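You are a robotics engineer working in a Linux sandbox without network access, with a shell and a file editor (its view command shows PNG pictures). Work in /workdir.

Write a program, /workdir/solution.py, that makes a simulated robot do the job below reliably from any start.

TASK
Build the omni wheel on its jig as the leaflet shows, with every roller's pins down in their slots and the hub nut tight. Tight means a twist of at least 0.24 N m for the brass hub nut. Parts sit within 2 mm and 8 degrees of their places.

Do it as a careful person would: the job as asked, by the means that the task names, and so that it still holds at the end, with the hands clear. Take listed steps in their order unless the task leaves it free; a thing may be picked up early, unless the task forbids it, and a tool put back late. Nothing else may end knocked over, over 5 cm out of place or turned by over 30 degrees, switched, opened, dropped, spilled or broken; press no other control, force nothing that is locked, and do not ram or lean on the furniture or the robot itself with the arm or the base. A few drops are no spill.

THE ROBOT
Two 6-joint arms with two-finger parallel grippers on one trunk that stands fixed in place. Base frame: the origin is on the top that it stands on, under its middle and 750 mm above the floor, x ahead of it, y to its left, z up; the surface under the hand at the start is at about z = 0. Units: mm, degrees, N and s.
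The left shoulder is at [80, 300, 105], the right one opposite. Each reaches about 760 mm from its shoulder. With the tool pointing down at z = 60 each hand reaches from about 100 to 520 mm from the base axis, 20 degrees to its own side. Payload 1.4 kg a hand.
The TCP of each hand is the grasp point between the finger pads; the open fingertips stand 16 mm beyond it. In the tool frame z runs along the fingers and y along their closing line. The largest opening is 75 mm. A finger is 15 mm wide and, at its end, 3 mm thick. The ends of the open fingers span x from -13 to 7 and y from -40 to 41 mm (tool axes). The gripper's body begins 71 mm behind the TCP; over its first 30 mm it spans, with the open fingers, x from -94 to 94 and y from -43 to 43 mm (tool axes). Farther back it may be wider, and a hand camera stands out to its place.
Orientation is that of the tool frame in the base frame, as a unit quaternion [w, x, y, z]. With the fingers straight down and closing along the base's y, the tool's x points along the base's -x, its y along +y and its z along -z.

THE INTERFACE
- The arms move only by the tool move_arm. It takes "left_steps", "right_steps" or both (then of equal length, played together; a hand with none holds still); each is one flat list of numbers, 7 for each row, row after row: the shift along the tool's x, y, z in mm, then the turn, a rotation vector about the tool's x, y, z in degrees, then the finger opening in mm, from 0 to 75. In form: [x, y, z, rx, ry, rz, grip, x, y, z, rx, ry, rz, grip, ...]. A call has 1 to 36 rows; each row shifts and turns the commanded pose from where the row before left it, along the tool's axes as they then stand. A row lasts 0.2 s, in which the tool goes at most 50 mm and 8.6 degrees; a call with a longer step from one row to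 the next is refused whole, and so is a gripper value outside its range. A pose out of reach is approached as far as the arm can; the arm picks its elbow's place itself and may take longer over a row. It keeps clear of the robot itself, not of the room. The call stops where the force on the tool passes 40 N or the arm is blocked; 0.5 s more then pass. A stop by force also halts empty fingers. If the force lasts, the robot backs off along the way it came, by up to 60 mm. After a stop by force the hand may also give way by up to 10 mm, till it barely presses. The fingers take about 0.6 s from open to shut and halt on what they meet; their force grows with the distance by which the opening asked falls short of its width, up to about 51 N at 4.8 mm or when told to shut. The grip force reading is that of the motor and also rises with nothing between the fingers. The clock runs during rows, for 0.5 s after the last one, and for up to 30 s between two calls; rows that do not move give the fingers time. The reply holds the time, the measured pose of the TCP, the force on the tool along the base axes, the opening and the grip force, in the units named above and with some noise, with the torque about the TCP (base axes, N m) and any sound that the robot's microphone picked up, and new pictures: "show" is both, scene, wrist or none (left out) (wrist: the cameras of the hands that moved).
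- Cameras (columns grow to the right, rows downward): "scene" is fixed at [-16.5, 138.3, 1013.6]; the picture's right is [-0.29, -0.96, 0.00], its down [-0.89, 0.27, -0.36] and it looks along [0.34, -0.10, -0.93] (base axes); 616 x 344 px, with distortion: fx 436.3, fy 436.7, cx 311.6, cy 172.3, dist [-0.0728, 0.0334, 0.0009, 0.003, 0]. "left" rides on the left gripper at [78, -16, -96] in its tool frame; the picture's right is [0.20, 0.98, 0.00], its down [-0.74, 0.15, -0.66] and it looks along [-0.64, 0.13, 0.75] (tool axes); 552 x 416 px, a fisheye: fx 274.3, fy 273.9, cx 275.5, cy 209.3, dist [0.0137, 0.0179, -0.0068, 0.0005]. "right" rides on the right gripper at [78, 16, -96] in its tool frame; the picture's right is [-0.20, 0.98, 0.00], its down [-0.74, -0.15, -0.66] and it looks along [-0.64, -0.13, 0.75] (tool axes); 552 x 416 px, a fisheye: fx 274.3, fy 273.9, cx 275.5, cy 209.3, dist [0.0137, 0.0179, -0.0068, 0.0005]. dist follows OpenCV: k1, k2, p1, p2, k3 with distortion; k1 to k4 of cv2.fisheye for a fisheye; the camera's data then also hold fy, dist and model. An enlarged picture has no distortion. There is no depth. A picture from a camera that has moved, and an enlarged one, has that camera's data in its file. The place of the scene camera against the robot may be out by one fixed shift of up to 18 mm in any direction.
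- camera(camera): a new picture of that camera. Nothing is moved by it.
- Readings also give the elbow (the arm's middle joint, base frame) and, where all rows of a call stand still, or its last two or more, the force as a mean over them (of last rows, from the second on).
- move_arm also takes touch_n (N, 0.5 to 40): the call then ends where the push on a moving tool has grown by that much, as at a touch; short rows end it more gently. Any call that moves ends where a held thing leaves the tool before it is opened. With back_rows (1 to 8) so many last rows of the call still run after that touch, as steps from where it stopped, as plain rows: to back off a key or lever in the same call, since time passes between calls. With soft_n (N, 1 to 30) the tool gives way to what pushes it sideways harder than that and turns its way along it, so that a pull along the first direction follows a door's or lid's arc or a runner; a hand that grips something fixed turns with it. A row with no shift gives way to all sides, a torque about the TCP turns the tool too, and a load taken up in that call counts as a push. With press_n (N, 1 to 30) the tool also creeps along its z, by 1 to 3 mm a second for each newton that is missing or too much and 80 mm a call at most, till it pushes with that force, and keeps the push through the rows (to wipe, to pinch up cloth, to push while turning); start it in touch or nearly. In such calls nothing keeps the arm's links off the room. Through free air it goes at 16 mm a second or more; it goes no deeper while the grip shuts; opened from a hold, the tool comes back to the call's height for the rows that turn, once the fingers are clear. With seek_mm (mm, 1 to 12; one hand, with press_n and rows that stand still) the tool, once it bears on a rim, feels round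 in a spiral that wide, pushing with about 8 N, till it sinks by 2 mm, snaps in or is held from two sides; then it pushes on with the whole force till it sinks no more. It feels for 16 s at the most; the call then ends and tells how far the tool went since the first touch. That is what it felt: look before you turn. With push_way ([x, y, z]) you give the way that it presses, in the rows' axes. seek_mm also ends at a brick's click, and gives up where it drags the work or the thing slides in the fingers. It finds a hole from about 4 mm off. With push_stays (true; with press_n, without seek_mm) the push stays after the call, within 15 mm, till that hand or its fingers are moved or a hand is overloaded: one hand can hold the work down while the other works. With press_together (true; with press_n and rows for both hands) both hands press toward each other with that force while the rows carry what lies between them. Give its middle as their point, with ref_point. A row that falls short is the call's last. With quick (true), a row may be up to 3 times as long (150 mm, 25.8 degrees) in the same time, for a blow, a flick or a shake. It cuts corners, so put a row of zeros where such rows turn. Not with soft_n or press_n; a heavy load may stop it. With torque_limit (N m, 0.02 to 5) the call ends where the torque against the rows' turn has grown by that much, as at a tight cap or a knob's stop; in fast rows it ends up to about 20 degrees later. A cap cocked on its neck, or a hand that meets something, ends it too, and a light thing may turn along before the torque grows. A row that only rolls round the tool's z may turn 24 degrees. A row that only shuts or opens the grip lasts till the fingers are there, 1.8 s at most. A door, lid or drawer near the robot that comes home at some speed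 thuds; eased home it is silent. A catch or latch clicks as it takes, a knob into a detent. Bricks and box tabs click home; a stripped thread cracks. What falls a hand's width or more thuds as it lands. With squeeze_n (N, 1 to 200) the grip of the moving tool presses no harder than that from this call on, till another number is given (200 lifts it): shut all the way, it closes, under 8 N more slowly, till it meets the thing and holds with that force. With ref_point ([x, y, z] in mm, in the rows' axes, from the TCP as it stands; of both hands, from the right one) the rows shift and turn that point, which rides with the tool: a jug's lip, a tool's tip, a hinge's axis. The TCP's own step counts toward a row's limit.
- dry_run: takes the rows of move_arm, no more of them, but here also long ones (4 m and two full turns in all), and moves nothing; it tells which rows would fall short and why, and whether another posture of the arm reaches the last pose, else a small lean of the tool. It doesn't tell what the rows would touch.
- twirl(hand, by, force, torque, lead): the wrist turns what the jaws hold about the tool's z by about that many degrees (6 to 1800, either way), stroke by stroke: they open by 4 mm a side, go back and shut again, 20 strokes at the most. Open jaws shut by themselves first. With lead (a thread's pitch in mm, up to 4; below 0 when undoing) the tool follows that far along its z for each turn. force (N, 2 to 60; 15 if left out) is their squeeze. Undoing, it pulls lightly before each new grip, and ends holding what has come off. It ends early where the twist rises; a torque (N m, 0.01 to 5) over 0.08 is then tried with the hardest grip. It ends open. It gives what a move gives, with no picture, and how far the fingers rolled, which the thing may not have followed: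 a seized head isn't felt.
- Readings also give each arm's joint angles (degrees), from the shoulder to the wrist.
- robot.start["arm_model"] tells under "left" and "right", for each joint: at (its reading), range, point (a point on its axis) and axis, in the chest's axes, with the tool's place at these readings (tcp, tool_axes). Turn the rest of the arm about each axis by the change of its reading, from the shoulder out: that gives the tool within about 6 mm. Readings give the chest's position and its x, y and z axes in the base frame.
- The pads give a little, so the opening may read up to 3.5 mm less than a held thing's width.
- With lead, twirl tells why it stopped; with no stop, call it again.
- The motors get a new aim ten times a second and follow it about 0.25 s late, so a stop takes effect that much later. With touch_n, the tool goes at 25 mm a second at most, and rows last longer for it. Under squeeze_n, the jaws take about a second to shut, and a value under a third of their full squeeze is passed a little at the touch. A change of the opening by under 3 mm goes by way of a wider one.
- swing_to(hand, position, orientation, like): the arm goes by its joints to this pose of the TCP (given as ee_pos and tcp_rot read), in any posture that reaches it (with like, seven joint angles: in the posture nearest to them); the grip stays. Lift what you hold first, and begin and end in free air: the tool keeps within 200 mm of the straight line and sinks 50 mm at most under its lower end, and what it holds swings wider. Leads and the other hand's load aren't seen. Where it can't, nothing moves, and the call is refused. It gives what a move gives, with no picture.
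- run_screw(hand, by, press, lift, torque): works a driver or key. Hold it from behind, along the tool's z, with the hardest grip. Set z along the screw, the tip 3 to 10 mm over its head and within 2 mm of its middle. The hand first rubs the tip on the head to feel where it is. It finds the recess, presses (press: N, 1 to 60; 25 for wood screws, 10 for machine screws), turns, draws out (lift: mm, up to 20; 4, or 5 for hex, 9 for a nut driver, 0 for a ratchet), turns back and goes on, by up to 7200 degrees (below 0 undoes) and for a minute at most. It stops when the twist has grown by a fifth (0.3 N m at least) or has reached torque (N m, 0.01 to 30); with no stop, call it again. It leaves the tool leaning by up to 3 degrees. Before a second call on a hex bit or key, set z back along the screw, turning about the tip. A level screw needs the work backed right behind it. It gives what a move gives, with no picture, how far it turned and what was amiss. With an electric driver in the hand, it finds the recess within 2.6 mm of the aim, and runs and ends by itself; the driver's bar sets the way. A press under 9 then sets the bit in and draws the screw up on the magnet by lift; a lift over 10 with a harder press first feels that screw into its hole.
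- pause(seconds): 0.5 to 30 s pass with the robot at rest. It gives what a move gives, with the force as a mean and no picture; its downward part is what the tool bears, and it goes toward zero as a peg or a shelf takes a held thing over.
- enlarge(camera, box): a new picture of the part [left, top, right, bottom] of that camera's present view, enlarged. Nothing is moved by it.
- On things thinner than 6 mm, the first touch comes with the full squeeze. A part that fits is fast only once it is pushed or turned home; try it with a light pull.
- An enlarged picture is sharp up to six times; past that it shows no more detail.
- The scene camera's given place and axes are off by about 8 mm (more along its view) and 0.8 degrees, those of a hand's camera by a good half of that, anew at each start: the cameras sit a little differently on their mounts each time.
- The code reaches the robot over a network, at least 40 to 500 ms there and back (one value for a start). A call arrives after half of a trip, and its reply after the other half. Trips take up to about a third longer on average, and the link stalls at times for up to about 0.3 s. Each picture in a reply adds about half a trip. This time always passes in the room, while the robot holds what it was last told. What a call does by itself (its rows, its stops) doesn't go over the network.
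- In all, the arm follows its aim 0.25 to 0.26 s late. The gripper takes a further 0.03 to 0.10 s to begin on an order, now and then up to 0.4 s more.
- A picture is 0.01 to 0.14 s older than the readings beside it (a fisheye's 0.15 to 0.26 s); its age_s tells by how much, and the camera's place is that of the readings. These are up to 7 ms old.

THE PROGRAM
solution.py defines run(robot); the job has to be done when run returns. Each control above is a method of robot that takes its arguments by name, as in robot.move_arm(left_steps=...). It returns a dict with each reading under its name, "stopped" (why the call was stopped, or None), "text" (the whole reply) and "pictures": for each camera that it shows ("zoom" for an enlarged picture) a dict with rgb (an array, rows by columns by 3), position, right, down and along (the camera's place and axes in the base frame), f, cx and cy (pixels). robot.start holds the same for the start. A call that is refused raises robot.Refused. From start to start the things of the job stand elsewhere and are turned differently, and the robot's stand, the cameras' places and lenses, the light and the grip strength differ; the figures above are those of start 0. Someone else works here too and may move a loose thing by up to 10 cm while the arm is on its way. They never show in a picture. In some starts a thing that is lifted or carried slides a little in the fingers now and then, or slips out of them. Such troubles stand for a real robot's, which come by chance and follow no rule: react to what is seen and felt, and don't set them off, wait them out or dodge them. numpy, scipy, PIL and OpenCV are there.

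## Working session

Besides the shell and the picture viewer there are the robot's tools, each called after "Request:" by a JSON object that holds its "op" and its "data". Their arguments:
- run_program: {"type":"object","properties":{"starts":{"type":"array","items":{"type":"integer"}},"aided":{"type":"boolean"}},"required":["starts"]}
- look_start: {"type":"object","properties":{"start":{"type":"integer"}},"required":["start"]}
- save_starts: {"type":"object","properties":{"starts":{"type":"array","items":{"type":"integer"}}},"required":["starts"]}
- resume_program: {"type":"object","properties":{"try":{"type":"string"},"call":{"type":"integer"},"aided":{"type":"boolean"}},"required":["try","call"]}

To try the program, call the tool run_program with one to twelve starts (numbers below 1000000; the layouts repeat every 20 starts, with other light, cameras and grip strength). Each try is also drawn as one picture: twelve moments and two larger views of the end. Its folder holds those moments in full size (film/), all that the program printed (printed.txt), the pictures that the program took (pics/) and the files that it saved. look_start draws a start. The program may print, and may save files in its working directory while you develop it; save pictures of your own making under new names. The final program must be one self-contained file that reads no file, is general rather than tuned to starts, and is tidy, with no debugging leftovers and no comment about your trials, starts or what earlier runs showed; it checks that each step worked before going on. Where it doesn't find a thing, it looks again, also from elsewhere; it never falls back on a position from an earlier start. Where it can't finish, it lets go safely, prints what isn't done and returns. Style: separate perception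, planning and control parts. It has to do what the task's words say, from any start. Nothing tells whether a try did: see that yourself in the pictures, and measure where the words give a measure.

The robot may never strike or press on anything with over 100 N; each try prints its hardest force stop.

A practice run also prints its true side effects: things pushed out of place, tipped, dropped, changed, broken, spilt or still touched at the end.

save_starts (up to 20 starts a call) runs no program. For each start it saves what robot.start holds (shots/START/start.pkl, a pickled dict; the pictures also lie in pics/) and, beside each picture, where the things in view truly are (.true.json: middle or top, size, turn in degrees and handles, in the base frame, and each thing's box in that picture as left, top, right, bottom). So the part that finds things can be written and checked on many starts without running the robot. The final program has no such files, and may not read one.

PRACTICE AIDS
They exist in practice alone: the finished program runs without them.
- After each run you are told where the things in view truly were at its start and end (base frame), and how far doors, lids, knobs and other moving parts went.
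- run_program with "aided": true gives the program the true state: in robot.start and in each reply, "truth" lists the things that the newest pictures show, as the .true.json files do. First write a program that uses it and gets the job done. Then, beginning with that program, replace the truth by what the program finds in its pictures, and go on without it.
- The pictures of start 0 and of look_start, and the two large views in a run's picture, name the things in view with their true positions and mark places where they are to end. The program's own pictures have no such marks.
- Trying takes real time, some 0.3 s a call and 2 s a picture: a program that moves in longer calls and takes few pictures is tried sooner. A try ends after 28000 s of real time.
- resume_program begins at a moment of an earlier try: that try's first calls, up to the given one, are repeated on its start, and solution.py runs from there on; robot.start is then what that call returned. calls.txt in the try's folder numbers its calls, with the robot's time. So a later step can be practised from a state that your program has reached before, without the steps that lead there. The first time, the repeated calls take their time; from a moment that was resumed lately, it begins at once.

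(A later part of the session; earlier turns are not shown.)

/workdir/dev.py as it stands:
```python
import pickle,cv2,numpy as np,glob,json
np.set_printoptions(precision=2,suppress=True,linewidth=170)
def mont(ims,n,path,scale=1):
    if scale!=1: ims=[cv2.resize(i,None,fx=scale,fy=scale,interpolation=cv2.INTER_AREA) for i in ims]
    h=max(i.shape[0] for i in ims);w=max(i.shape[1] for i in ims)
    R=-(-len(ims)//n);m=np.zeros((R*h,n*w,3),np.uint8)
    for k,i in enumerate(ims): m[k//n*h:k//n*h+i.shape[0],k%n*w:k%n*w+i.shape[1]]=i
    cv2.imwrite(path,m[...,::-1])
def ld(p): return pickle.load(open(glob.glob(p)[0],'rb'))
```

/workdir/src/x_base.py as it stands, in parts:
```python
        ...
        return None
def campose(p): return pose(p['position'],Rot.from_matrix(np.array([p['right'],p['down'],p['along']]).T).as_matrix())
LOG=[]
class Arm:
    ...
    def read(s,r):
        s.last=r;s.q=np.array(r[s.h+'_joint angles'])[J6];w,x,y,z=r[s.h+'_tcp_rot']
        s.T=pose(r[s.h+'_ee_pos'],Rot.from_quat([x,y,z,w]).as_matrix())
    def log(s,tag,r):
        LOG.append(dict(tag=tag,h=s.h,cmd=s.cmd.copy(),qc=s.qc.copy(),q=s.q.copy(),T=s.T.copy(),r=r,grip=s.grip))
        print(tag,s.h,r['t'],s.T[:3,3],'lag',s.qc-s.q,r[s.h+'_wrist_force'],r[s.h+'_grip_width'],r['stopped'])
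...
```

View /workdir/v/hub.png

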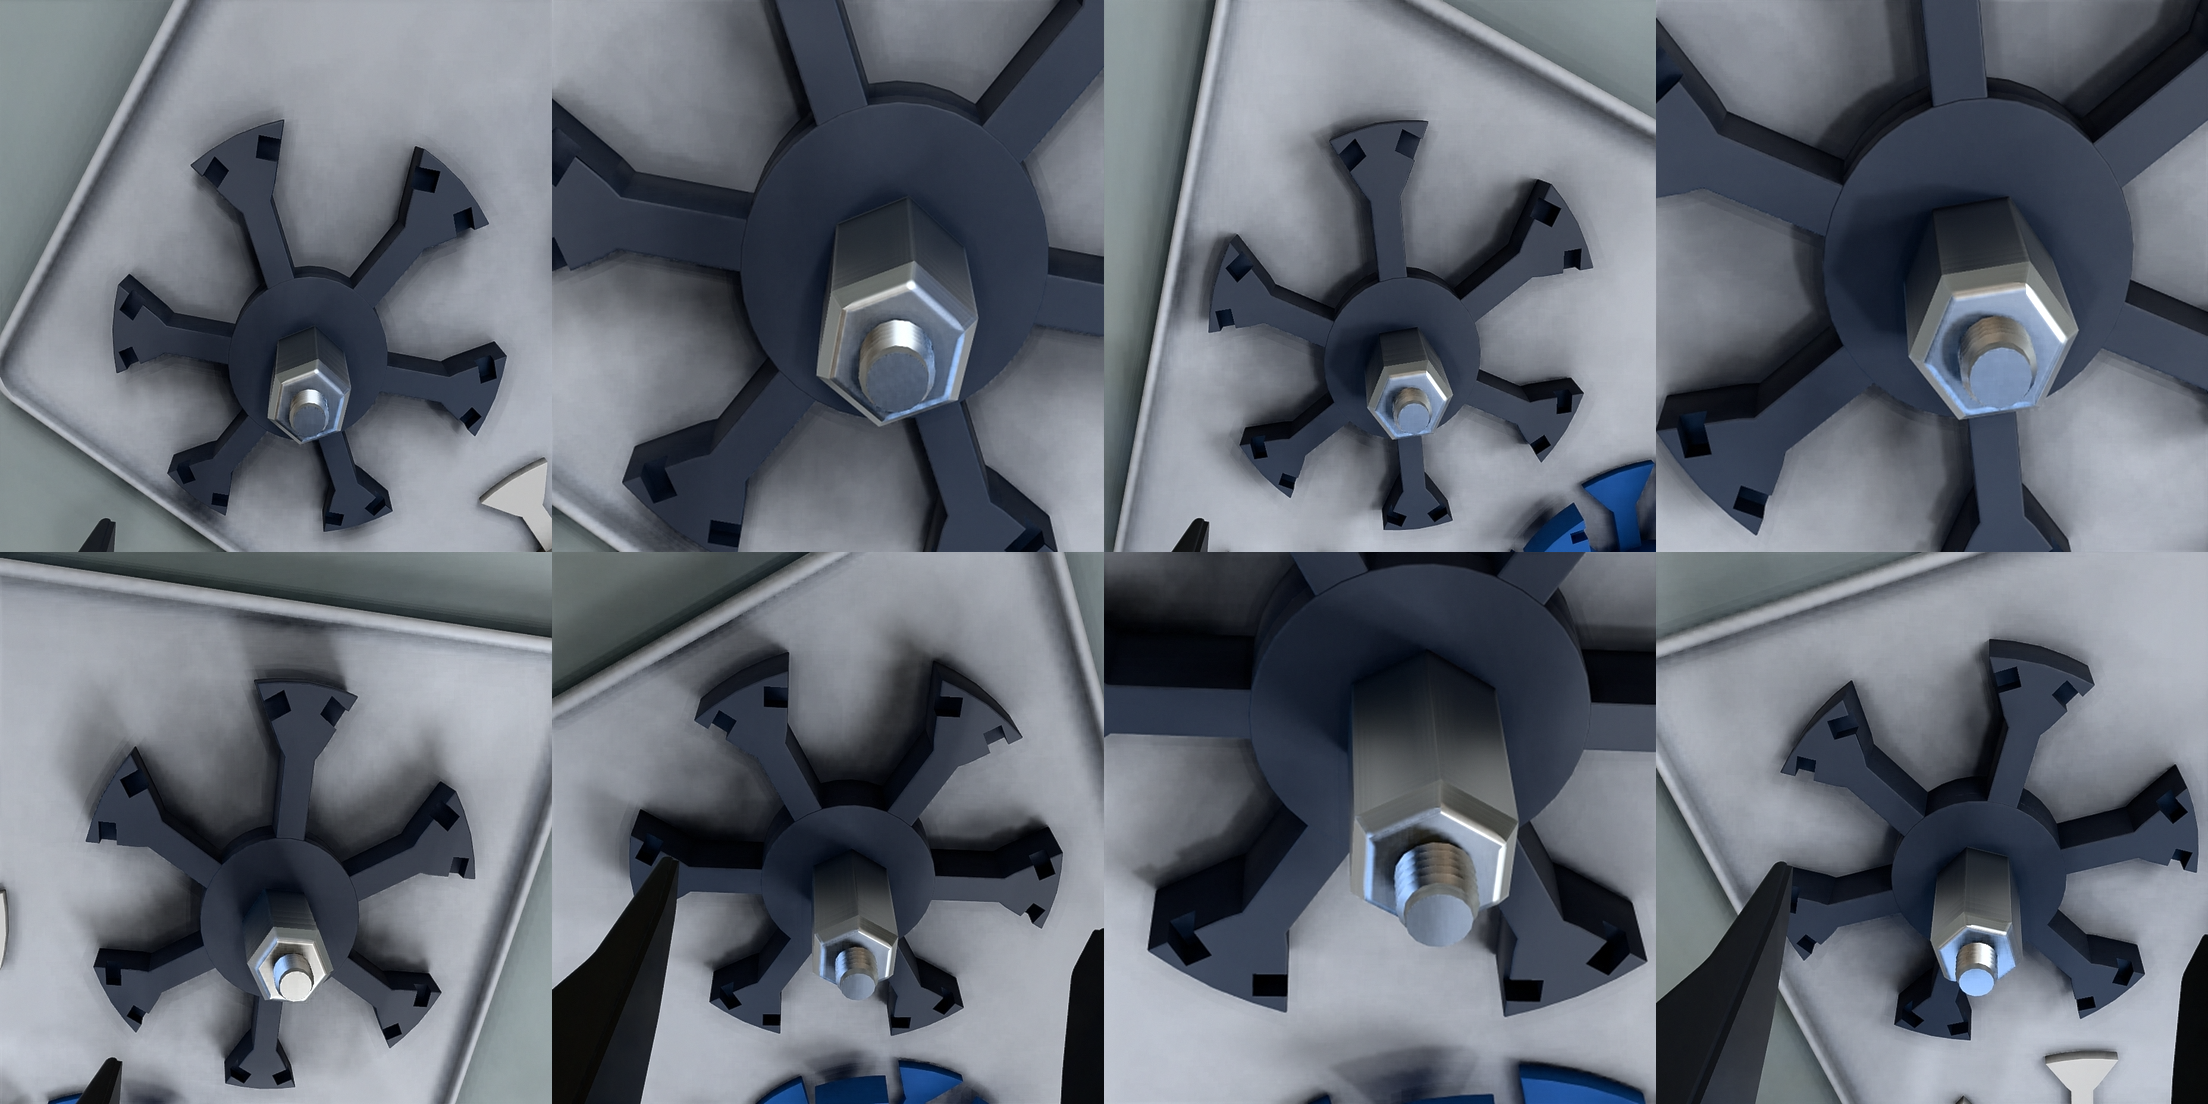

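View /workdir/v/middle.png

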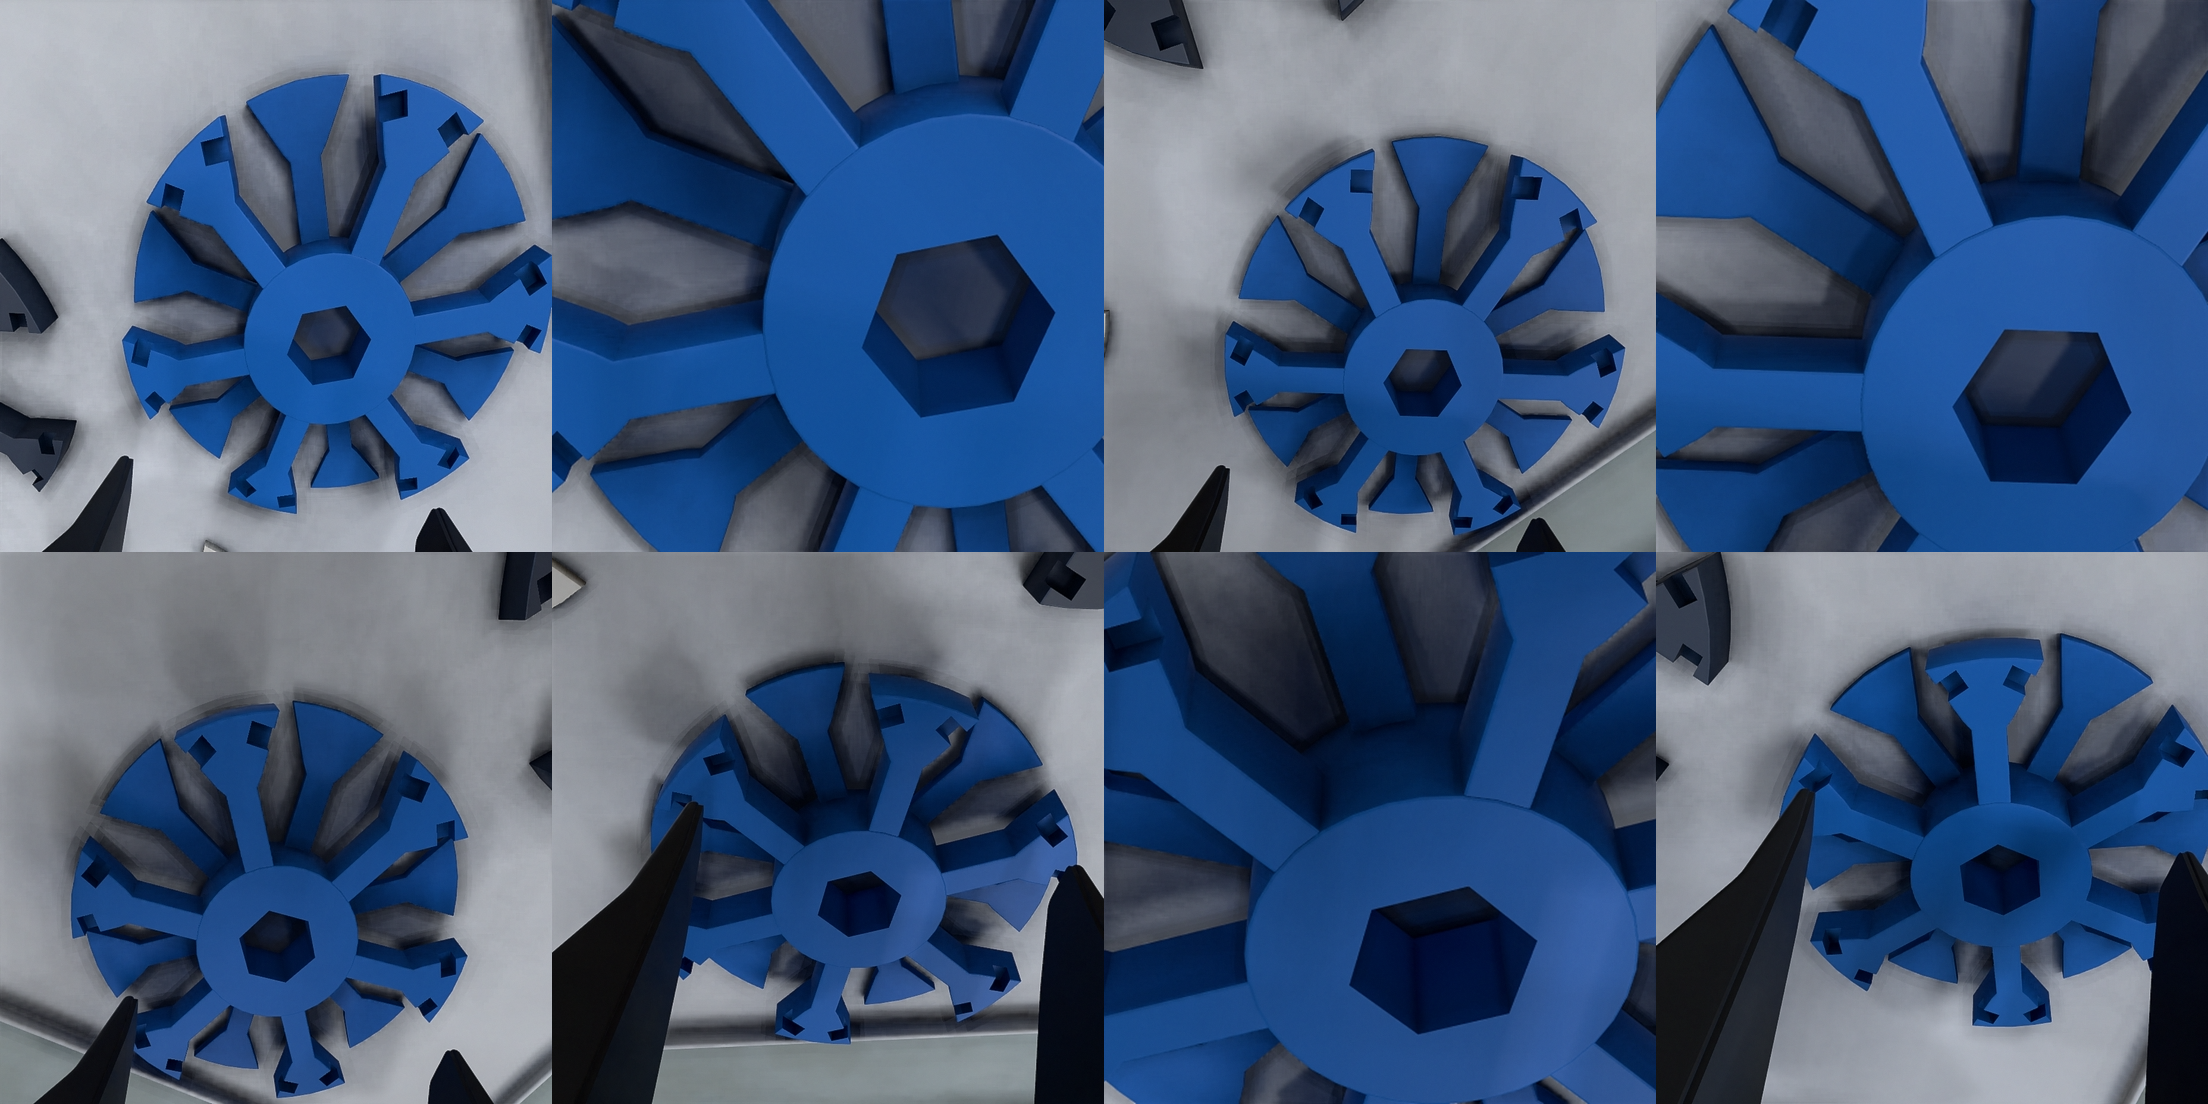

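View /workdir/v/wheel.png

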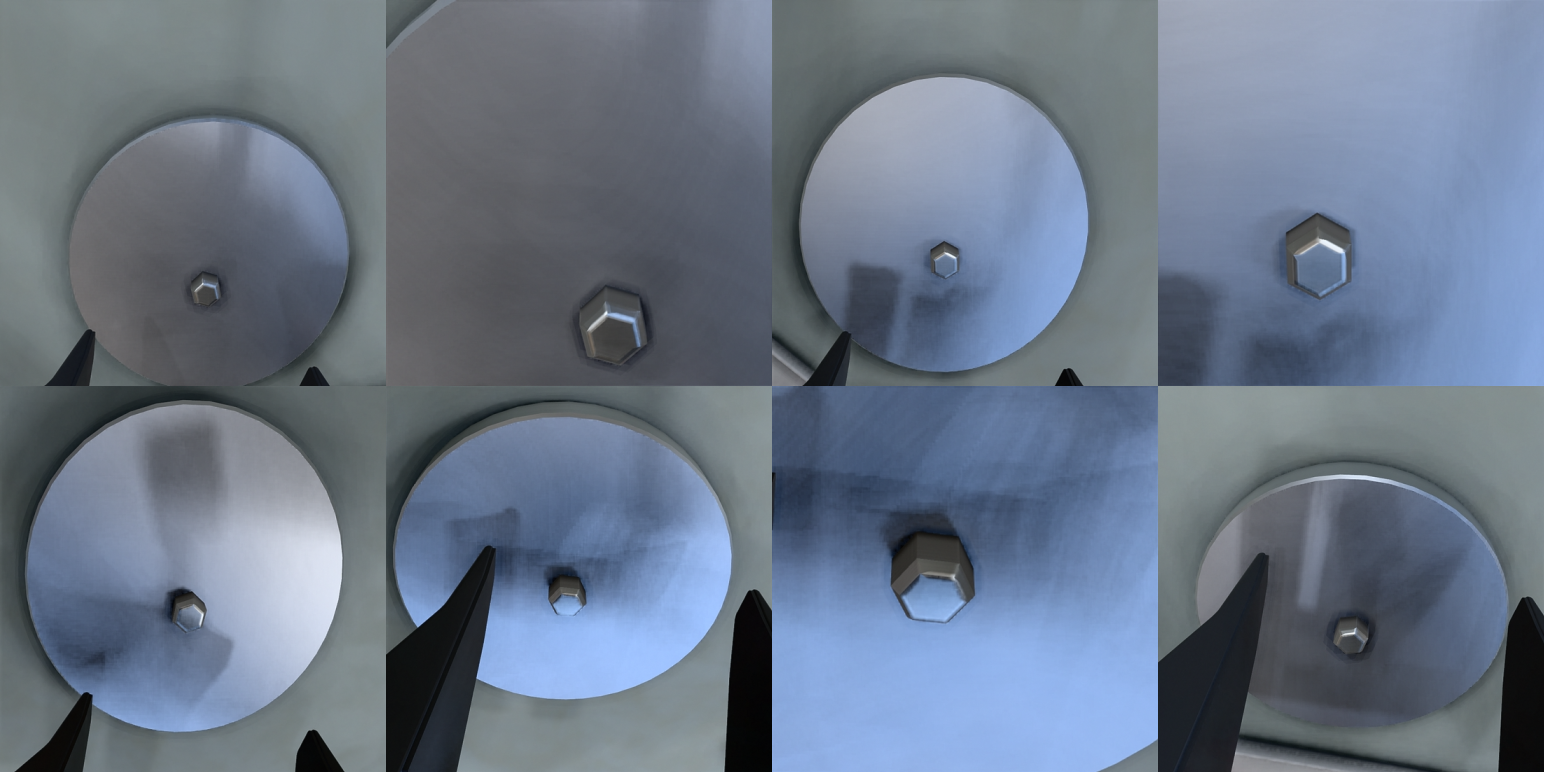

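View /workdir/v/grip.png

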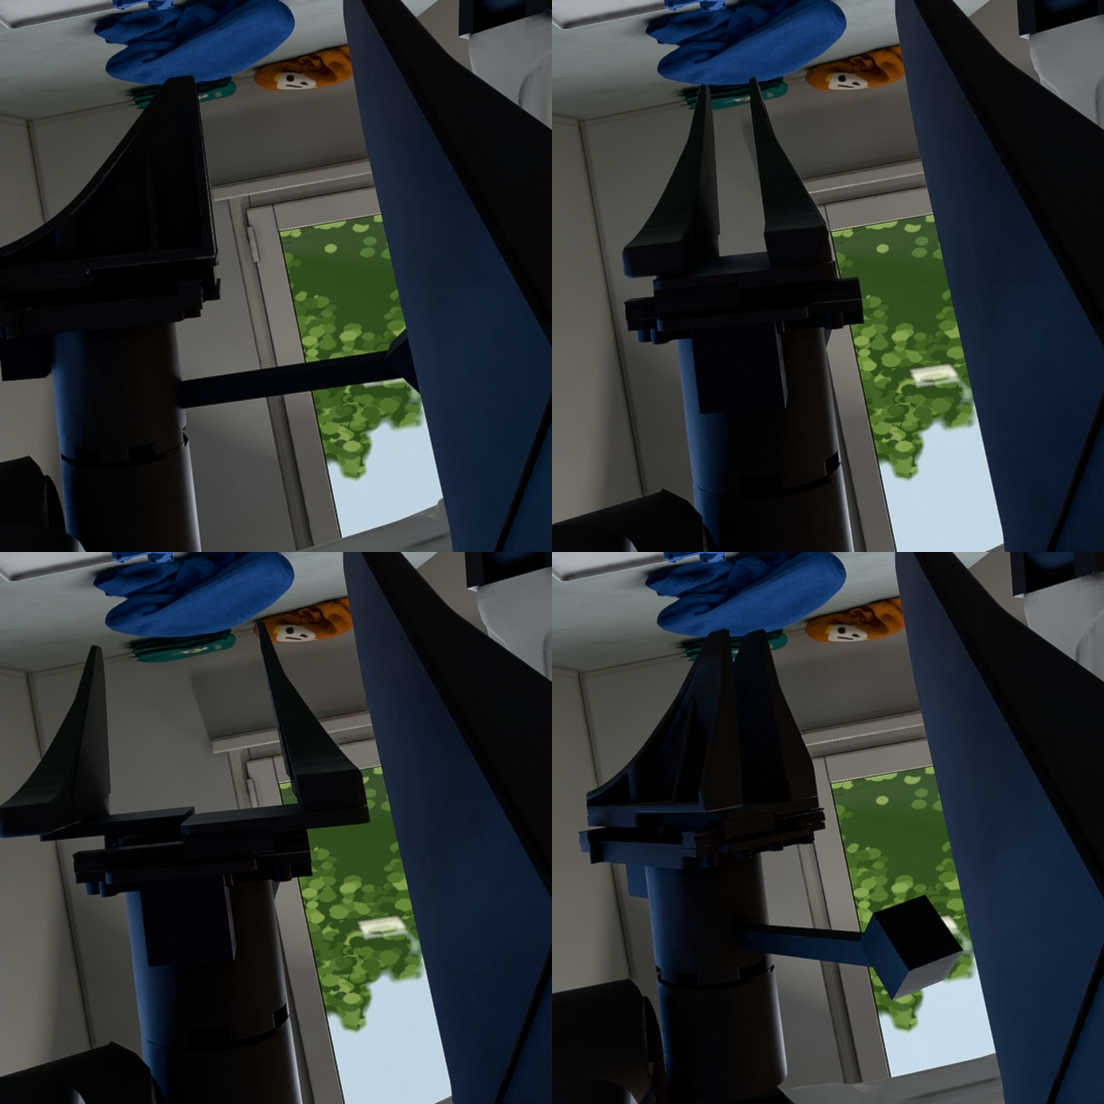

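View /workdir/v/fing.png

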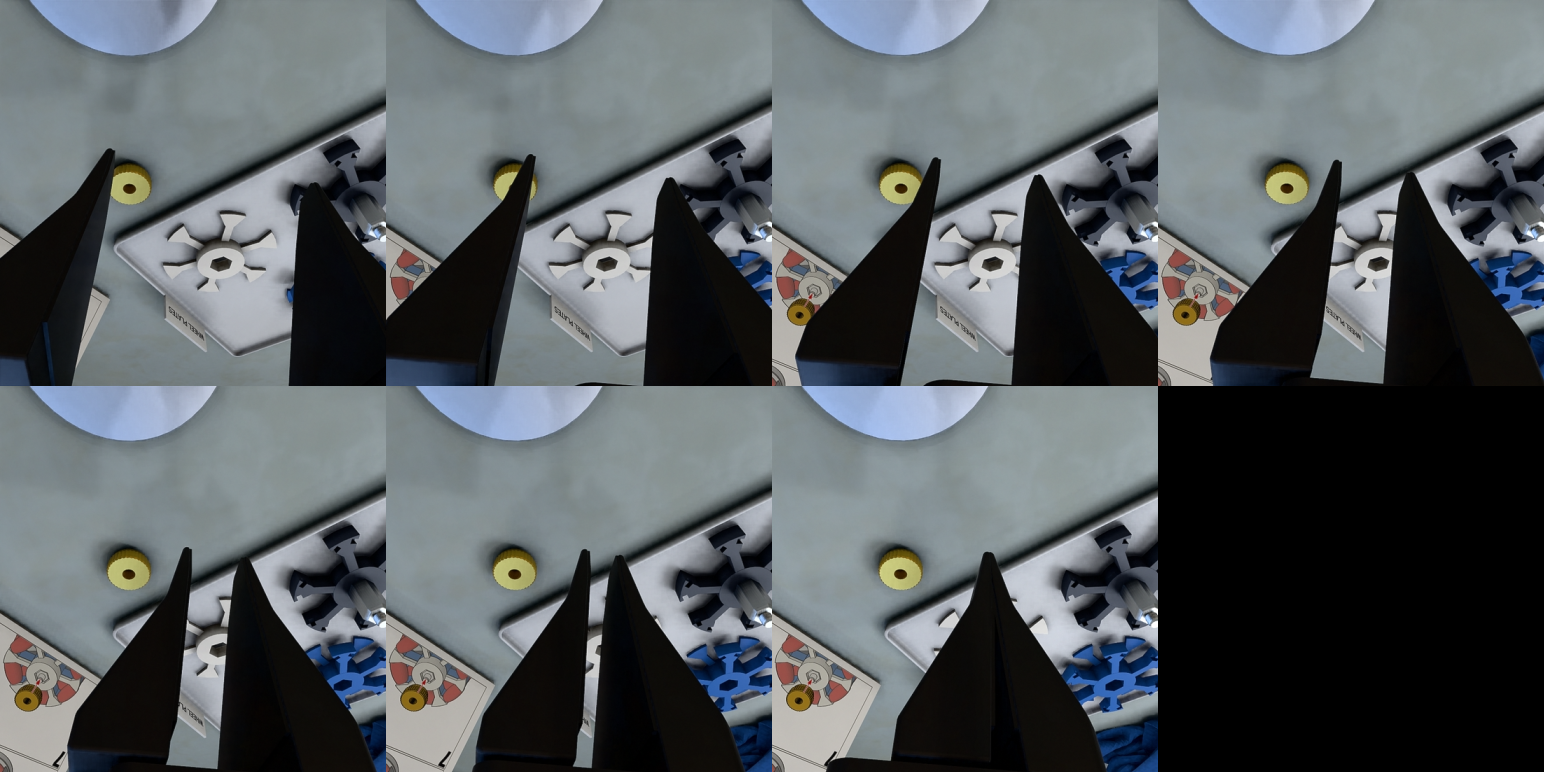

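```bash
cd /workdir; cat > src/a_geom.py <<'EOF'
"""Builds the omni wheel on its jig.

The arms' readings are too rough for the fits, so every grasp and insertion is
steered by the hand cameras: the parts' drawings are fitted to enlarged
pictures, and the held part is brought to its place as the camera sees both.
"""
import cv2
import numpy as np
from scipy.spatial.transform import Rotation

# =============================================================================
# Geometry (mm and degrees; a pose is a 4 x 4 matrix)
# =============================================================================

UP = np.array([0.0, 0.0, 1.0])
DOWN = np.diag([-1.0, 1.0, -1.0])  # the tool with its fingers straight down
norm = np.linalg.norm
inv = np.linalg.inv


def rot(vector):
    return Rotation.from_rotvec(np.radians(np.asarray(vector, float))).as_matrix()


def rotvec(T):
    return Rotation.from_matrix(T[..., :3, :3]).as_rotvec(degrees=True)


def pose(position=(0, 0, 0), R=None):
    T = np.eye(4)
    T[:3, 3] = position
    if R is not None:
        T[:3, :3] = R
    return T


def spin(angle, position=(0, 0, 0)):
    return pose(position, rot([0, 0, angle]))


def raised(T, height):
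    return pose([0, 0, height]) @ T


def apply(T, points):
    return np.asarray(points, float) @ T[:3, :3].T + T[:3, 3]


def unit(v):
    v = np.asarray(v, float)
    return v / np.maximum(norm(v, axis=-1, keepdims=True), 1e-12)


def wrap(angle, period=360.0):
    return (angle + period / 2) % period - period / 2


def bearing(v):
    return np.degrees(np.arctan2(v[1], v[0]))


def heading(angle):
    return np.array([np.cos(np.radians(angle)), np.sin(np.radians(angle)), 0.0])


def turn_between(a, b):
    """The shortest rotation vector that takes direction a to direction b."""
    axis = np.cross(a, b)
    return unit(axis) * np.degrees(np.arctan2(norm(axis), np.dot(a, b)))


EOF
cat > src/b_shape.py <<'EOF'
# =============================================================================
# Perception: drawings of the parts
# =============================================================================


def ring(radius, n=48, phase=0.0):
    a = np.radians(phase) + np.arange(n) * 2 * np.pi / n
    return radius * np.c_[np.cos(a), np.sin(a)]


def hexagon(across_flats):
    return ring(across_flats / np.sqrt(3), 6, 30)


def sixfold(outline, phase):
    return [outline @ rot([0, 0, phase + 60 * k])[:2, :2].T for k in range(6)]


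class Shape:
    """A part made of upright prisms and turned bodies, with the edges that a camera sees."""

    CELL, HALF, LAYER = 0.25, 64.0, 0.5  # the grid that tells what hides what

    def __init__(self, bottom, top, radius, period=60.0, spacing=1.5):
        self.bottom, self.top, self.radius = bottom, top, radius
        self.period, self.spacing = period, spacing  # period: its symmetry; 0 if round
        side = int(2 * self.HALF / self.CELL)
        self.solid = np.zeros((int((top - bottom) / self.LAYER) + 1, side, side), bool)
        self.edges = np.zeros((0, 12))  # point, tangent and the normals of both faces
        self.profiles = np.zeros((0, 3))  # height, radius and slope of turned bodies
        self.prisms = []

    def _cells(self, xy):
        return (xy + self.HALF) / self.CELL

    def fill(self, outline, z0, z1, hole=False):
        mask = np.zeros(self.solid.shape[1:], np.uint8)
        cv2.fillPoly(mask, [np.int32(np.round(self._cells(outline) * 16))], 1, shift=4)
        mask = (cv2.dilate if hole else cv2.erode)(mask, np.ones((3, 3), np.uint8)) > 0
        levels = self.bottom + (np.arange(len(self.solid)) + 0.5) * self.LAYER
        for k in np.flatnonzero((levels > z0) & (levels <= z1)):
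            self.solid[k][mask] = not hole
        if not hole:
            self.prisms.append((outline, z0, z1))

    def contains(self, P):
        ij = np.clip(np.rint(self._cells(P[..., :2])), 0, self.solid.shape[1] - 1).astype(int)
        k = np.floor((P[..., 2] - self.bottom) / self.LAYER).astype(int)
        inside = (k >= 0) & (k < len(self.solid))
        return inside & self.solid[np.where(inside, k, 0), ij[..., 1], ij[..., 0]]

    def line(self, a, b, face1, face2):
        a, b = np.asarray(a, float), np.asarray(b, float)
        n = max(1, round(norm(b - a) / self.spacing))
        points = a + (b - a) * ((np.arange(n) + 0.5) / n)[:, None]
        rest = np.tile(np.r_[unit(b - a), face1, face2], (n, 1))
        self.edges = np.vstack([self.edges, np.c_[points, rest]])

    def rim(self, outline, z, face, closed=True):
        """A level edge; the material lies to the left of the outline."""
        ends = np.roll(outline, -1, 0) if closed else outline[1:]
        for a, b in zip(outline, ends):
            self.line([*a, z], [*b, z], unit([b[1] - a[1], a[0] - b[0], 0]), face)

    def corners(self, outline, z0, z1):
        d = unit(np.roll(outline, -1, 0) - outline)
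        walls = np.c_[d[:, 1], -d[:, 0], np.zeros(len(d))]
        for point, after, before in zip(outline, walls, np.roll(walls, 1, 0)):
            if np.cross(before, after)[2] > 0.7:
                self.line([*point, z0], [*point, z1], before, after)

    def turned(self, heights, radii):
        heights, radii = np.asarray(heights, float), np.asarray(radii, float)
        z = np.linspace(heights[0], heights[-1], 2 + round(np.ptp(heights) / self.spacing))
        r = np.interp(z, heights, radii)
        self.profiles = np.vstack([self.profiles, np.c_[z, r, np.gradient(r, z)][1:-1]])
        for k in range(len(heights) - 1):
            self.fill(ring(min(radii[k:k + 2])), heights[k], heights[k + 1])

    def disc(self, radius, z0, z1, foot=-UP):
        self.turned([z0, z1], [radius, radius])
        n = max(16, round(2 * np.pi * radius / self.spacing))
        outline = ring(radius / np.cos(np.pi / n), n)
        self.rim(outline, z1, UP)
        self.rim(outline, z0, foot)

    def visible(self, eye):
        """The points and tangents of the edges seen from eye, and which lie on an outline."""
        P, D = self.edges[:, :3], self.edges[:, 3:6]
        view = unit(eye - P)
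        a, b = (view * self.edges[:, 6:9]).sum(1), (view * self.edges[:, 9:]).sum(1)
        keep = np.maximum(a, b) > 0.06
        P, D, outline = P[keep], D[keep], np.minimum(a, b)[keep] < 0
        z, r, slope = self.profiles.T
        cosine = (r + slope * (eye[2] - z)) / max(np.hypot(*eye[:2]), 1e-6)
        z, r, slope, cosine = (v[abs(cosine) < 0.9] for v in (z, r, slope, cosine))
        for side in (-1, 1):
            angle = np.arctan2(eye[1], eye[0]) + side * np.arccos(cosine)
            out = np.c_[np.cos(angle), np.sin(angle)]
            P = np.vstack([P, np.c_[out * r[:, None], z]])
            D = np.vstack([D, np.c_[out * slope[:, None], np.ones(len(z))]])
            outline = np.r_[outline, np.ones(len(z), bool)]
        reach = np.arange(0.7, 1.6 * (self.top - self.bottom), 0.7)
        rays = P[:, None] + unit(eye - P)[:, None] * reach[:, None]
        free = ~self.contains(rays).any(1)
        return P[free], D[free], outline[free]


EOF
cat > src/c_view.py <<'EOF'
# =============================================================================
# Perception: pictures, and fitting a drawing to them
# =============================================================================


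class View:
    """One picture with its camera's data."""

    def __init__(self, picture):
        self.rgb = np.ascontiguousarray(picture["rgb"], np.uint8)
        self.size = np.array(self.rgb.shape[1::-1])
        self.f = np.array([picture["f"], picture.get("fy", picture["f"])], float)
        self.centre = np.array([picture["cx"], picture["cy"]], float)
        self.fisheye = picture["dist"] if picture.get("model") == "fisheye" else None
        axes = np.array([picture["right"], picture["down"], picture["along"]], float).T
        self.read = pose(picture["position"], Rotation.from_matrix(axes).as_matrix())
        self.tone = cv2.GaussianBlur(16 * np.sqrt(self.rgb.astype(np.float32) + 6), (0, 0), 0.6)
        self.hidden = np.zeros(self.rgb.shape[:2], np.uint8)

    def _bend(self, angle):
        return 1 + sum(k * angle ** (2 * i + 2) for i, k in enumerate(self.fisheye))

    def project(self, P):
        P = np.asarray(P, float)
        if self.fisheye is None:
            return P[..., :2] / np.maximum(P[..., 2:], 1.0) * self.f + self.centre
        angle = np.arctan2(norm(P[..., :2], axis=-1, keepdims=True), P[..., 2:])
        angle = np.minimum(angle, 1.6)
        return unit(P[..., :2]) * angle * self._bend(angle) * self.f + self.centre

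    def ray(self, pixel):
        xy = (np.asarray(pixel, float) - self.centre) / self.f
        if self.fisheye is None:
            return unit(np.concatenate([xy, np.ones_like(xy[..., :1])], -1))
        angle = bent = norm(xy, axis=-1, keepdims=True)
        for _ in range(6):
            angle = bent / self._bend(angle)
        return np.concatenate([unit(xy) * np.sin(angle), np.cos(angle)], -1)

    def shows(self, pixels, hidden=None):
        ij = np.clip(np.rint(pixels), 0, self.size - 1).astype(int)
        inside = ((pixels > 2) & (pixels < self.size - 3)).all(-1)
        mask = self.hidden if hidden is None else self.hidden | hidden
        return inside & (mask[ij[..., 1], ij[..., 0]] == 0)

    def silhouette(self, shape, T, grow=0):
        """The mask of a part at pose T in the camera's frame, grown by so many pixels."""
        mask = np.zeros_like(self.hidden)
        for outline, z0, z1 in shape.prisms:
            ends = [self.project(apply(T, np.c_[outline, np.full(len(outline), z)]))
                    for z in (z0, z1)]
            low, high = np.int32(np.clip(ends, -5000, 5000))
            walls = np.stack([low, np.roll(low, 1, 0), np.roll(high, 1, 0), high], 1)
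            for face in (low, high, *walls):
                cv2.fillPoly(mask, [np.ascontiguousarray(face)], 1)
        return grown(mask, grow)


def grown(mask, pixels):
    size = 2 * int(pixels) + 1
    return cv2.dilate(np.uint8(mask), cv2.getStructuringElement(cv2.MORPH_ELLIPSE, (size, size)))


def sample(image, pixels):
    xy = np.float32(pixels)
    return cv2.remap(image, xy[..., 0], xy[..., 1], cv2.INTER_LINEAR,
                     borderMode=cv2.BORDER_REPLICATE)


def drawn_edges(view, shape, T, hidden=None):
    """The part's edge points in sight, their pixels and their normals in the picture."""
    P, D, outline = shape.visible(inv(T)[:3, 3])
    pixels = view.project(apply(T, P))
    along = unit(view.project(apply(T, P + 0.1 * D)) - pixels)
    keep = view.shows(pixels, hidden)
    return P[keep], pixels[keep], (along[:, ::-1] * [1, -1])[keep], outline[keep]


def edges_across(view, pixels, normals, reach):
    """Along each normal: the offsets of the picture's edges, and how clear each is (0 to 1)."""
    s = np.arange(-reach - 1.5, reach + 1.6, 0.5)
    lines = pixels[:, None] + normals[:, None] * s[:, None]
    along = (normals[:, ::-1] * [1, -1])[:, None]
    profile = sum(sample(view.tone, lines + k * along) for k in (-2, -1, 0, 1, 2)) / 5
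    slope = norm(profile[:, 4:] - profile[:, :-4], axis=2)
    a, b, c = slope[:, :-2], slope[:, 1:-1], slope[:, 2:]
    nearby = cv2.dilate(b, np.ones((1, 15), np.uint8))
    peak = (b > a) & (b >= c) & (b > 3.5) & (b > 0.3 * nearby)
    offset = s[3:-3] + 0.25 * (c - a) / np.maximum(2 * b - a - c, 1e-6) * peak
    return offset, peak * b ** 2 / (b ** 2 + 12.0 ** 2)


class Fit:
    """A part's pose in a camera's frame, and the share of its edges that the picture bears out."""

    def __init__(self, T, support=0.0, count=0):
        self.T, self.support, self.count = T, support, count


def fit_shape(view, shape, T, slack=3.0, hidden=None, tilt=5.0):
    """Pulls the drawing from pose T, up to about slack mm off, onto the picture's edges."""
    start = T
    reach = max(3.0, slack * view.f[0] / max(T[2, 3], 30.0))
    prior = np.diag([1 / (3 * slack) ** 2] * 3 + [1 / tilt ** 2] * 2 + [1 / 8.0 ** 2])
    reaches = [*np.geomspace(reach, 3.0, 1 + int(np.log(reach / 3) / 0.4)), 3.0, 2.0]
    for reach in reaches:
        P, pixels, normals, outline = drawn_edges(view, shape, T, hidden)
        if len(P) < 20:
            return Fit(T)
        offsets, clear = edges_across(view, pixels, normals, np.ceil(reach))
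        width, rows = reach / 2.5, np.arange(len(P))
        for _ in range(4):
            X = apply(T, P)
            now = view.project(X)
            gaps = offsets - ((now - pixels) * normals).sum(1)[:, None]
            scores = clear * np.exp(-0.5 * (gaps / width) ** 2)
            best = scores.argmax(1)
            gap, weight = gaps[rows, best], scores[rows, best] / (1.0 + 2 * width) ** 2
            pull = np.stack([((view.project(X + 0.01 * axis) - now) * normals).sum(1) * 100
                             for axis in T[:3, :3].T], 1)
            J = np.c_[pull, np.radians(np.cross(P, pull))]
            if not shape.period:
                J[:, 5] = 0
            back = inv(T) @ start
            step = np.linalg.solve((J.T * weight) @ J + prior,
                                   (J.T * weight) @ gap + prior @ np.r_[back[:3, 3], rotvec(back)])
            T = T @ pose(step[:3], rot(step[3:]))
    found = (abs(gap) < 1.0) & (clear[rows, best] > 0)
    return Fit(T, found[outline].mean() if outline.any() else 0.0, int(found.sum()))


def edge_responses(view, spread):
    """For eight directions: how clear an edge of that direction lies near each pixel."""
    tone = cv2.GaussianBlur(view.tone, (0, 0), 0.7)
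    gx, gy = (cv2.Sobel(tone, cv2.CV_32F, *d, scale=0.25) for d in ((1, 0), (0, 1)))
    xx, xy, yy = (gx * gx).sum(2), (gx * gy).sum(2), (gy * gy).sum(2)
    angle, clear = np.arctan2(2 * xy, xx - yy) / 2, (xx + yy) / (xx + yy + 10.0 ** 2)
    disc = cv2.getStructuringElement(cv2.MORPH_ELLIPSE, (2 * int(spread) + 1,) * 2)
    maps = np.array([cv2.GaussianBlur(cv2.dilate(clear * np.cos(angle - k * np.pi / 8) ** 12, disc),
                                      (0, 0), spread / 2) for k in range(8)])
    return maps - 0.6 * maps.mean(0)


def search_shape(view, shape, T, span, turns, hidden=None, step=2.5, keep=3):
    """Slides and turns an upright part in its plane round pose T; the likeliest poses."""
    responses = edge_responses(view, max(1.0, 0.7 * step * view.f[0] / norm(T[:3, 3])))
    line = np.arange(-span, span + 0.1, step)
    shifts = np.array([(x, y, 0.0) for x in line for y in line if np.hypot(x, y) <= span + step])
    found = []
    for angle in turns:
        base = T @ spin(angle)
        P, D, outline = shape.visible(inv(base)[:3, 3])
        pick = np.flatnonzero(outline)[::max(1, outline.sum() // 130)]
        X = apply(base, P[pick]) + (shifts @ T[:3, :3].T)[:, None]
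        pixels = view.project(X)
        along = view.project(X + D[pick] @ base[:3, :3].T) - pixels
        sector = np.rint(np.arctan2(along[..., 0], -along[..., 1]) * 8 / np.pi).astype(int) % 8
        ij = np.clip(np.rint(pixels), 0, view.size - 1).astype(int)
        seen = view.shows(pixels, hidden)
        score = (responses[sector, ij[..., 1], ij[..., 0]] * seen).sum(1)
        score /= np.maximum(seen.sum(1), 0.7 * len(pick))
        found += [(score[k], angle, shifts[k]) for k in np.argsort(-score)[:4]]
    chosen = []
    for score, angle, shift in sorted(found, key=lambda item: -item[0]):
        if all(norm(shift - s) > 2.5 * step or abs(wrap(angle - a, 60)) > 9 for a, s in chosen):
            chosen.append((angle, shift))
    return [T @ spin(angle, shift) for angle, shift in chosen[:keep]]


EOF
cat > cad.py <<'EOF'
from dev import *
for f in ('a_geom','b_shape','c_view'): exec(open(f'src/{f}.py').read())
def spoke(g,slots,R=None,gap=None,w=None):
    R=R or g['R'];gap=gap or g['gap'];w=w or g['w']
    u,v=heading(30)[:2],heading(-60)[:2]
    neck=(gap+w*np.sin(np.pi/3))*2
    half=[[np.sqrt(g['Rb']**2-w*w),w],[neck,w]]
    if slots:
        a,b=g['Rr']-g['sw'],g['Rr']+g['sw']
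        half+=[a*u+gap*v,a*u+g['sd']*v,b*u+g['sd']*v,b*u+gap*v]
    end=30-np.degrees(np.arcsin(gap/R))
    half+=[R*heading(a)[:2] for a in np.linspace(end,0,4)[:-1]]
    half=np.array(half)
    return np.vstack([half*[1,-1],[[R,0]],half[::-1]])
def spokes(S,g,phase,z0,z1,slots,**k):
    for plain,cut in zip(sixfold(spoke(g,False,**k),phase),sixfold(spoke(g,slots,**k),phase)):
        S.fill(plain,z0,z1-5 if slots else z1); S.fill(cut,z0,z1)
        S.rim(cut,z1,UP,False);S.rim(plain,z0,-UP,False);S.corners(plain[1:-1],z0,z1)
def hexpost(S,af,z0,z1,z2,af2):
    S.fill(hexagon(af),z0,z1);S.fill(hexagon(af2),z1,z2)
    S.rim(hexagon(af),z0,UP*0+1e-3*UP);S.corners(hexagon(af),z0,z1);S.rim(hexagon(af),z1,UP);S.rim(hexagon(af2),z2,UP)
def hexhole(S,af,z1):
    S.fill(hexagon(af),-1,z1+1,True);S.rim(hexagon(af)[::-1],z1,UP);S.rim(hexagon(af)[::-1],0,-UP)
def build(name,g,cls=Shape):
    if name=='hub':
        S=cls(0,60,59);spokes(S,g,0,0,g['h'],True);S.disc(g['Rb'],0,g['hb']);hexpost(S,g['af'],g['hb'],g['z1'],g['z2'],g['af2']);S.disc(g['rs'],g['z2'],g['z3'])
    if name=='middle':
        S=cls(0,22,59);spokes(S,g,0,0,g['t'],False,R=g['R2'],gap=g['gap2'],w=g['w2']);spokes(S,g,30,g['z0'],g['h'],True);S.disc(g['Rb'],0,g['hb']);hexhole(S,g['af'],g['hb'])
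    if name=='cover':
        S=cls(0,14,59);spokes(S,g,30,0,g['t'],False);S.disc(g['Rb'],0,g['hb']);hexhole(S,g['af'],g['hb'])
    if name=='wheel':
        S=cls(0,26,62);S.disc(g['R'],0,g['h']);S.spacing=.6;hexpost(S,g['af'],g['h'],g['z1'],g['z2'],g['af2'])
    return S
def overlay(view,shape,T,hidden=None,img=None,s=2,col=(0,255,0)):
    if img is None: img=cv2.resize(view.rgb,None,fx=s,fy=s,interpolation=cv2.INTER_CUBIC)
    P,px,n,o=drawn_edges(view,shape,T,hidden)
    for p,k in zip(px,o): cv2.circle(img,tuple(np.int32(np.rint(((p+.5)*s-.5)*8))),8 if s>1 else 4,col if k else (255,255,0),-1,cv2.LINE_AA,3)
    return img
G0=dict(R=59,Rb=21.5,w=3.5,gap=18,Rr=51,sw=2.6,sd=23)
GS=dict(hub=dict(G0,h=14,hb=14,af=18,z1=47,z2=49,af2=15,rs=4,z3=60),middle=dict(G0,t=3,z0=11,h=22,hb=22,af=18.6,R2=59,gap2=18,w2=3.5),
  cover=dict(R=59,Rb=21.5,w=3.5,gap=18,t=3,hb=14,af=18.6),wheel=dict(R=61.5,h=14,af=10,z1=24,z2=26,af2=8))
EOF
cat > t1.py <<'EOF'
from cad import *
import time
L=[l for l in ld('runs/004*/log.pkl') if l['tag']=='pic']
tr={t['name'].split()[1]:t for t in json.load(open('shots/0/pics/000_scene.true.json'))['things']}
ims=[];res={}
for name in GS:
    S=build(name,GS[name])
    for i,l in enumerate(L):
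        if l['name']!=name: continue
        v=View(l['pic']);t=tr[name];W=spin(t['yaw'],[*t['centre'][:2],t['foot_top_z'][0]])
        T=inv(v.read)@W;t0=time.time()
        c=search_shape(v,S,T,30,np.arange(-10,11,4));t1=time.time()
        f=max((fit_shape(v,S,x,4) for x in c),key=lambda f:f.count)
        E=inv(T)@f.T
        print(name,i,round(f.support,2),f.count,(v.read@f.T)[:3,3]-W[:3,3],rotvec(v.read@f.T@inv(W)),round(t1-t0,2),round(time.time()-t1,2))
        res[i]=f.T
        if i in (5,13,21,29): ims.append(overlay(v,S,f.T))
mont(ims,2,'v/a.png',.75);pickle.dump(res,open('v/res.pkl','wb'))
EOF
python3 t1.py
```

```text
hub 16 0.5 516 [14.08 -2.47  2.05] [-0.13 -2.49 -0.49] 0.31 0.28
hub 18 0.51 488 [ 7.67 10.89  0.39] [-0.05 -2.66 -0.2 ] 0.27 0.19
hub 20 0.47 482 [-1.29 12.14  3.17] [ 0.78 -2.96  0.07] 0.27 0.22
hub 21 0.47 479 [1.18 9.09 4.27] [ 0.05 -3.26 -0.63] 0.27 0.22
hub 23 0.42 444 [10.98  7.13  3.96] [ 0.07 -3.23 -0.44] 0.31 0.39
middle 8 0.45 636 [ 9.98 12.93  2.64] [ 1.5  -2.9  -0.16] 0.25 0.28
middle 10 0.45 632 [-0.19 19.68 -0.29] [ 2.05 -2.89 -0.1 ] 0.23 0.29
middle 12 0.45 673 [-7.74 14.8   3.12] [ 2.99 -2.48 -0.09] 0.27 0.34
middle 13 0.33 495 [-5.17 15.08  1.82] [ 2.76 -2.17 -0.48] 0.26 0.16
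middle 15 0.4 562 [ 5.22 17.19  2.71] [ 2.29 -3.29 -0.57] 0.23 0.23
cover 0 0.53 366 [13.6  -3.2   2.54] [ 0.02 -2.9  -0.52] 0.22 0.12
cover 2 0.59 403 [7.13 9.16 0.4 ] [-0.58 -2.96 -0.08] 0.22 0.08
cover 4 0.56 360 [-2.32  8.26  3.47] [ 0.06 -3.79 -0.07] 0.22 0.08
cover 5 0.41 326 [0.22 6.51 3.29] [-0.05 -3.39 -0.46] 0.22 0.08
cover 7 0.43 354 [10.31  4.37  3.66] [ 0.02 -3.11 -0.57] 0.21 0.09
wheel 24 0.78 350 [ -0.05 -24.11   5.01] [-4.08 -0.9   8.67] 0.23 0.06
wheel 26 0.84 365 [  4.95 -12.56   1.19] [-3.57 -1.93  3.37] 0.23 0.05
wheel 28 0.83 332 [-1.96 -5.16  4.22] [-3.24 -2.34 -3.23] 0.22 0.06
wheel 29 0.71 367 [-3.1  -8.15  5.92] [-3.44 -2.11  4.99] 0.22 0.07
wheel 31 0.65 324 [  3.06 -16.94   5.62] [-2.78 -0.93  1.98] 0.24 0.1
```

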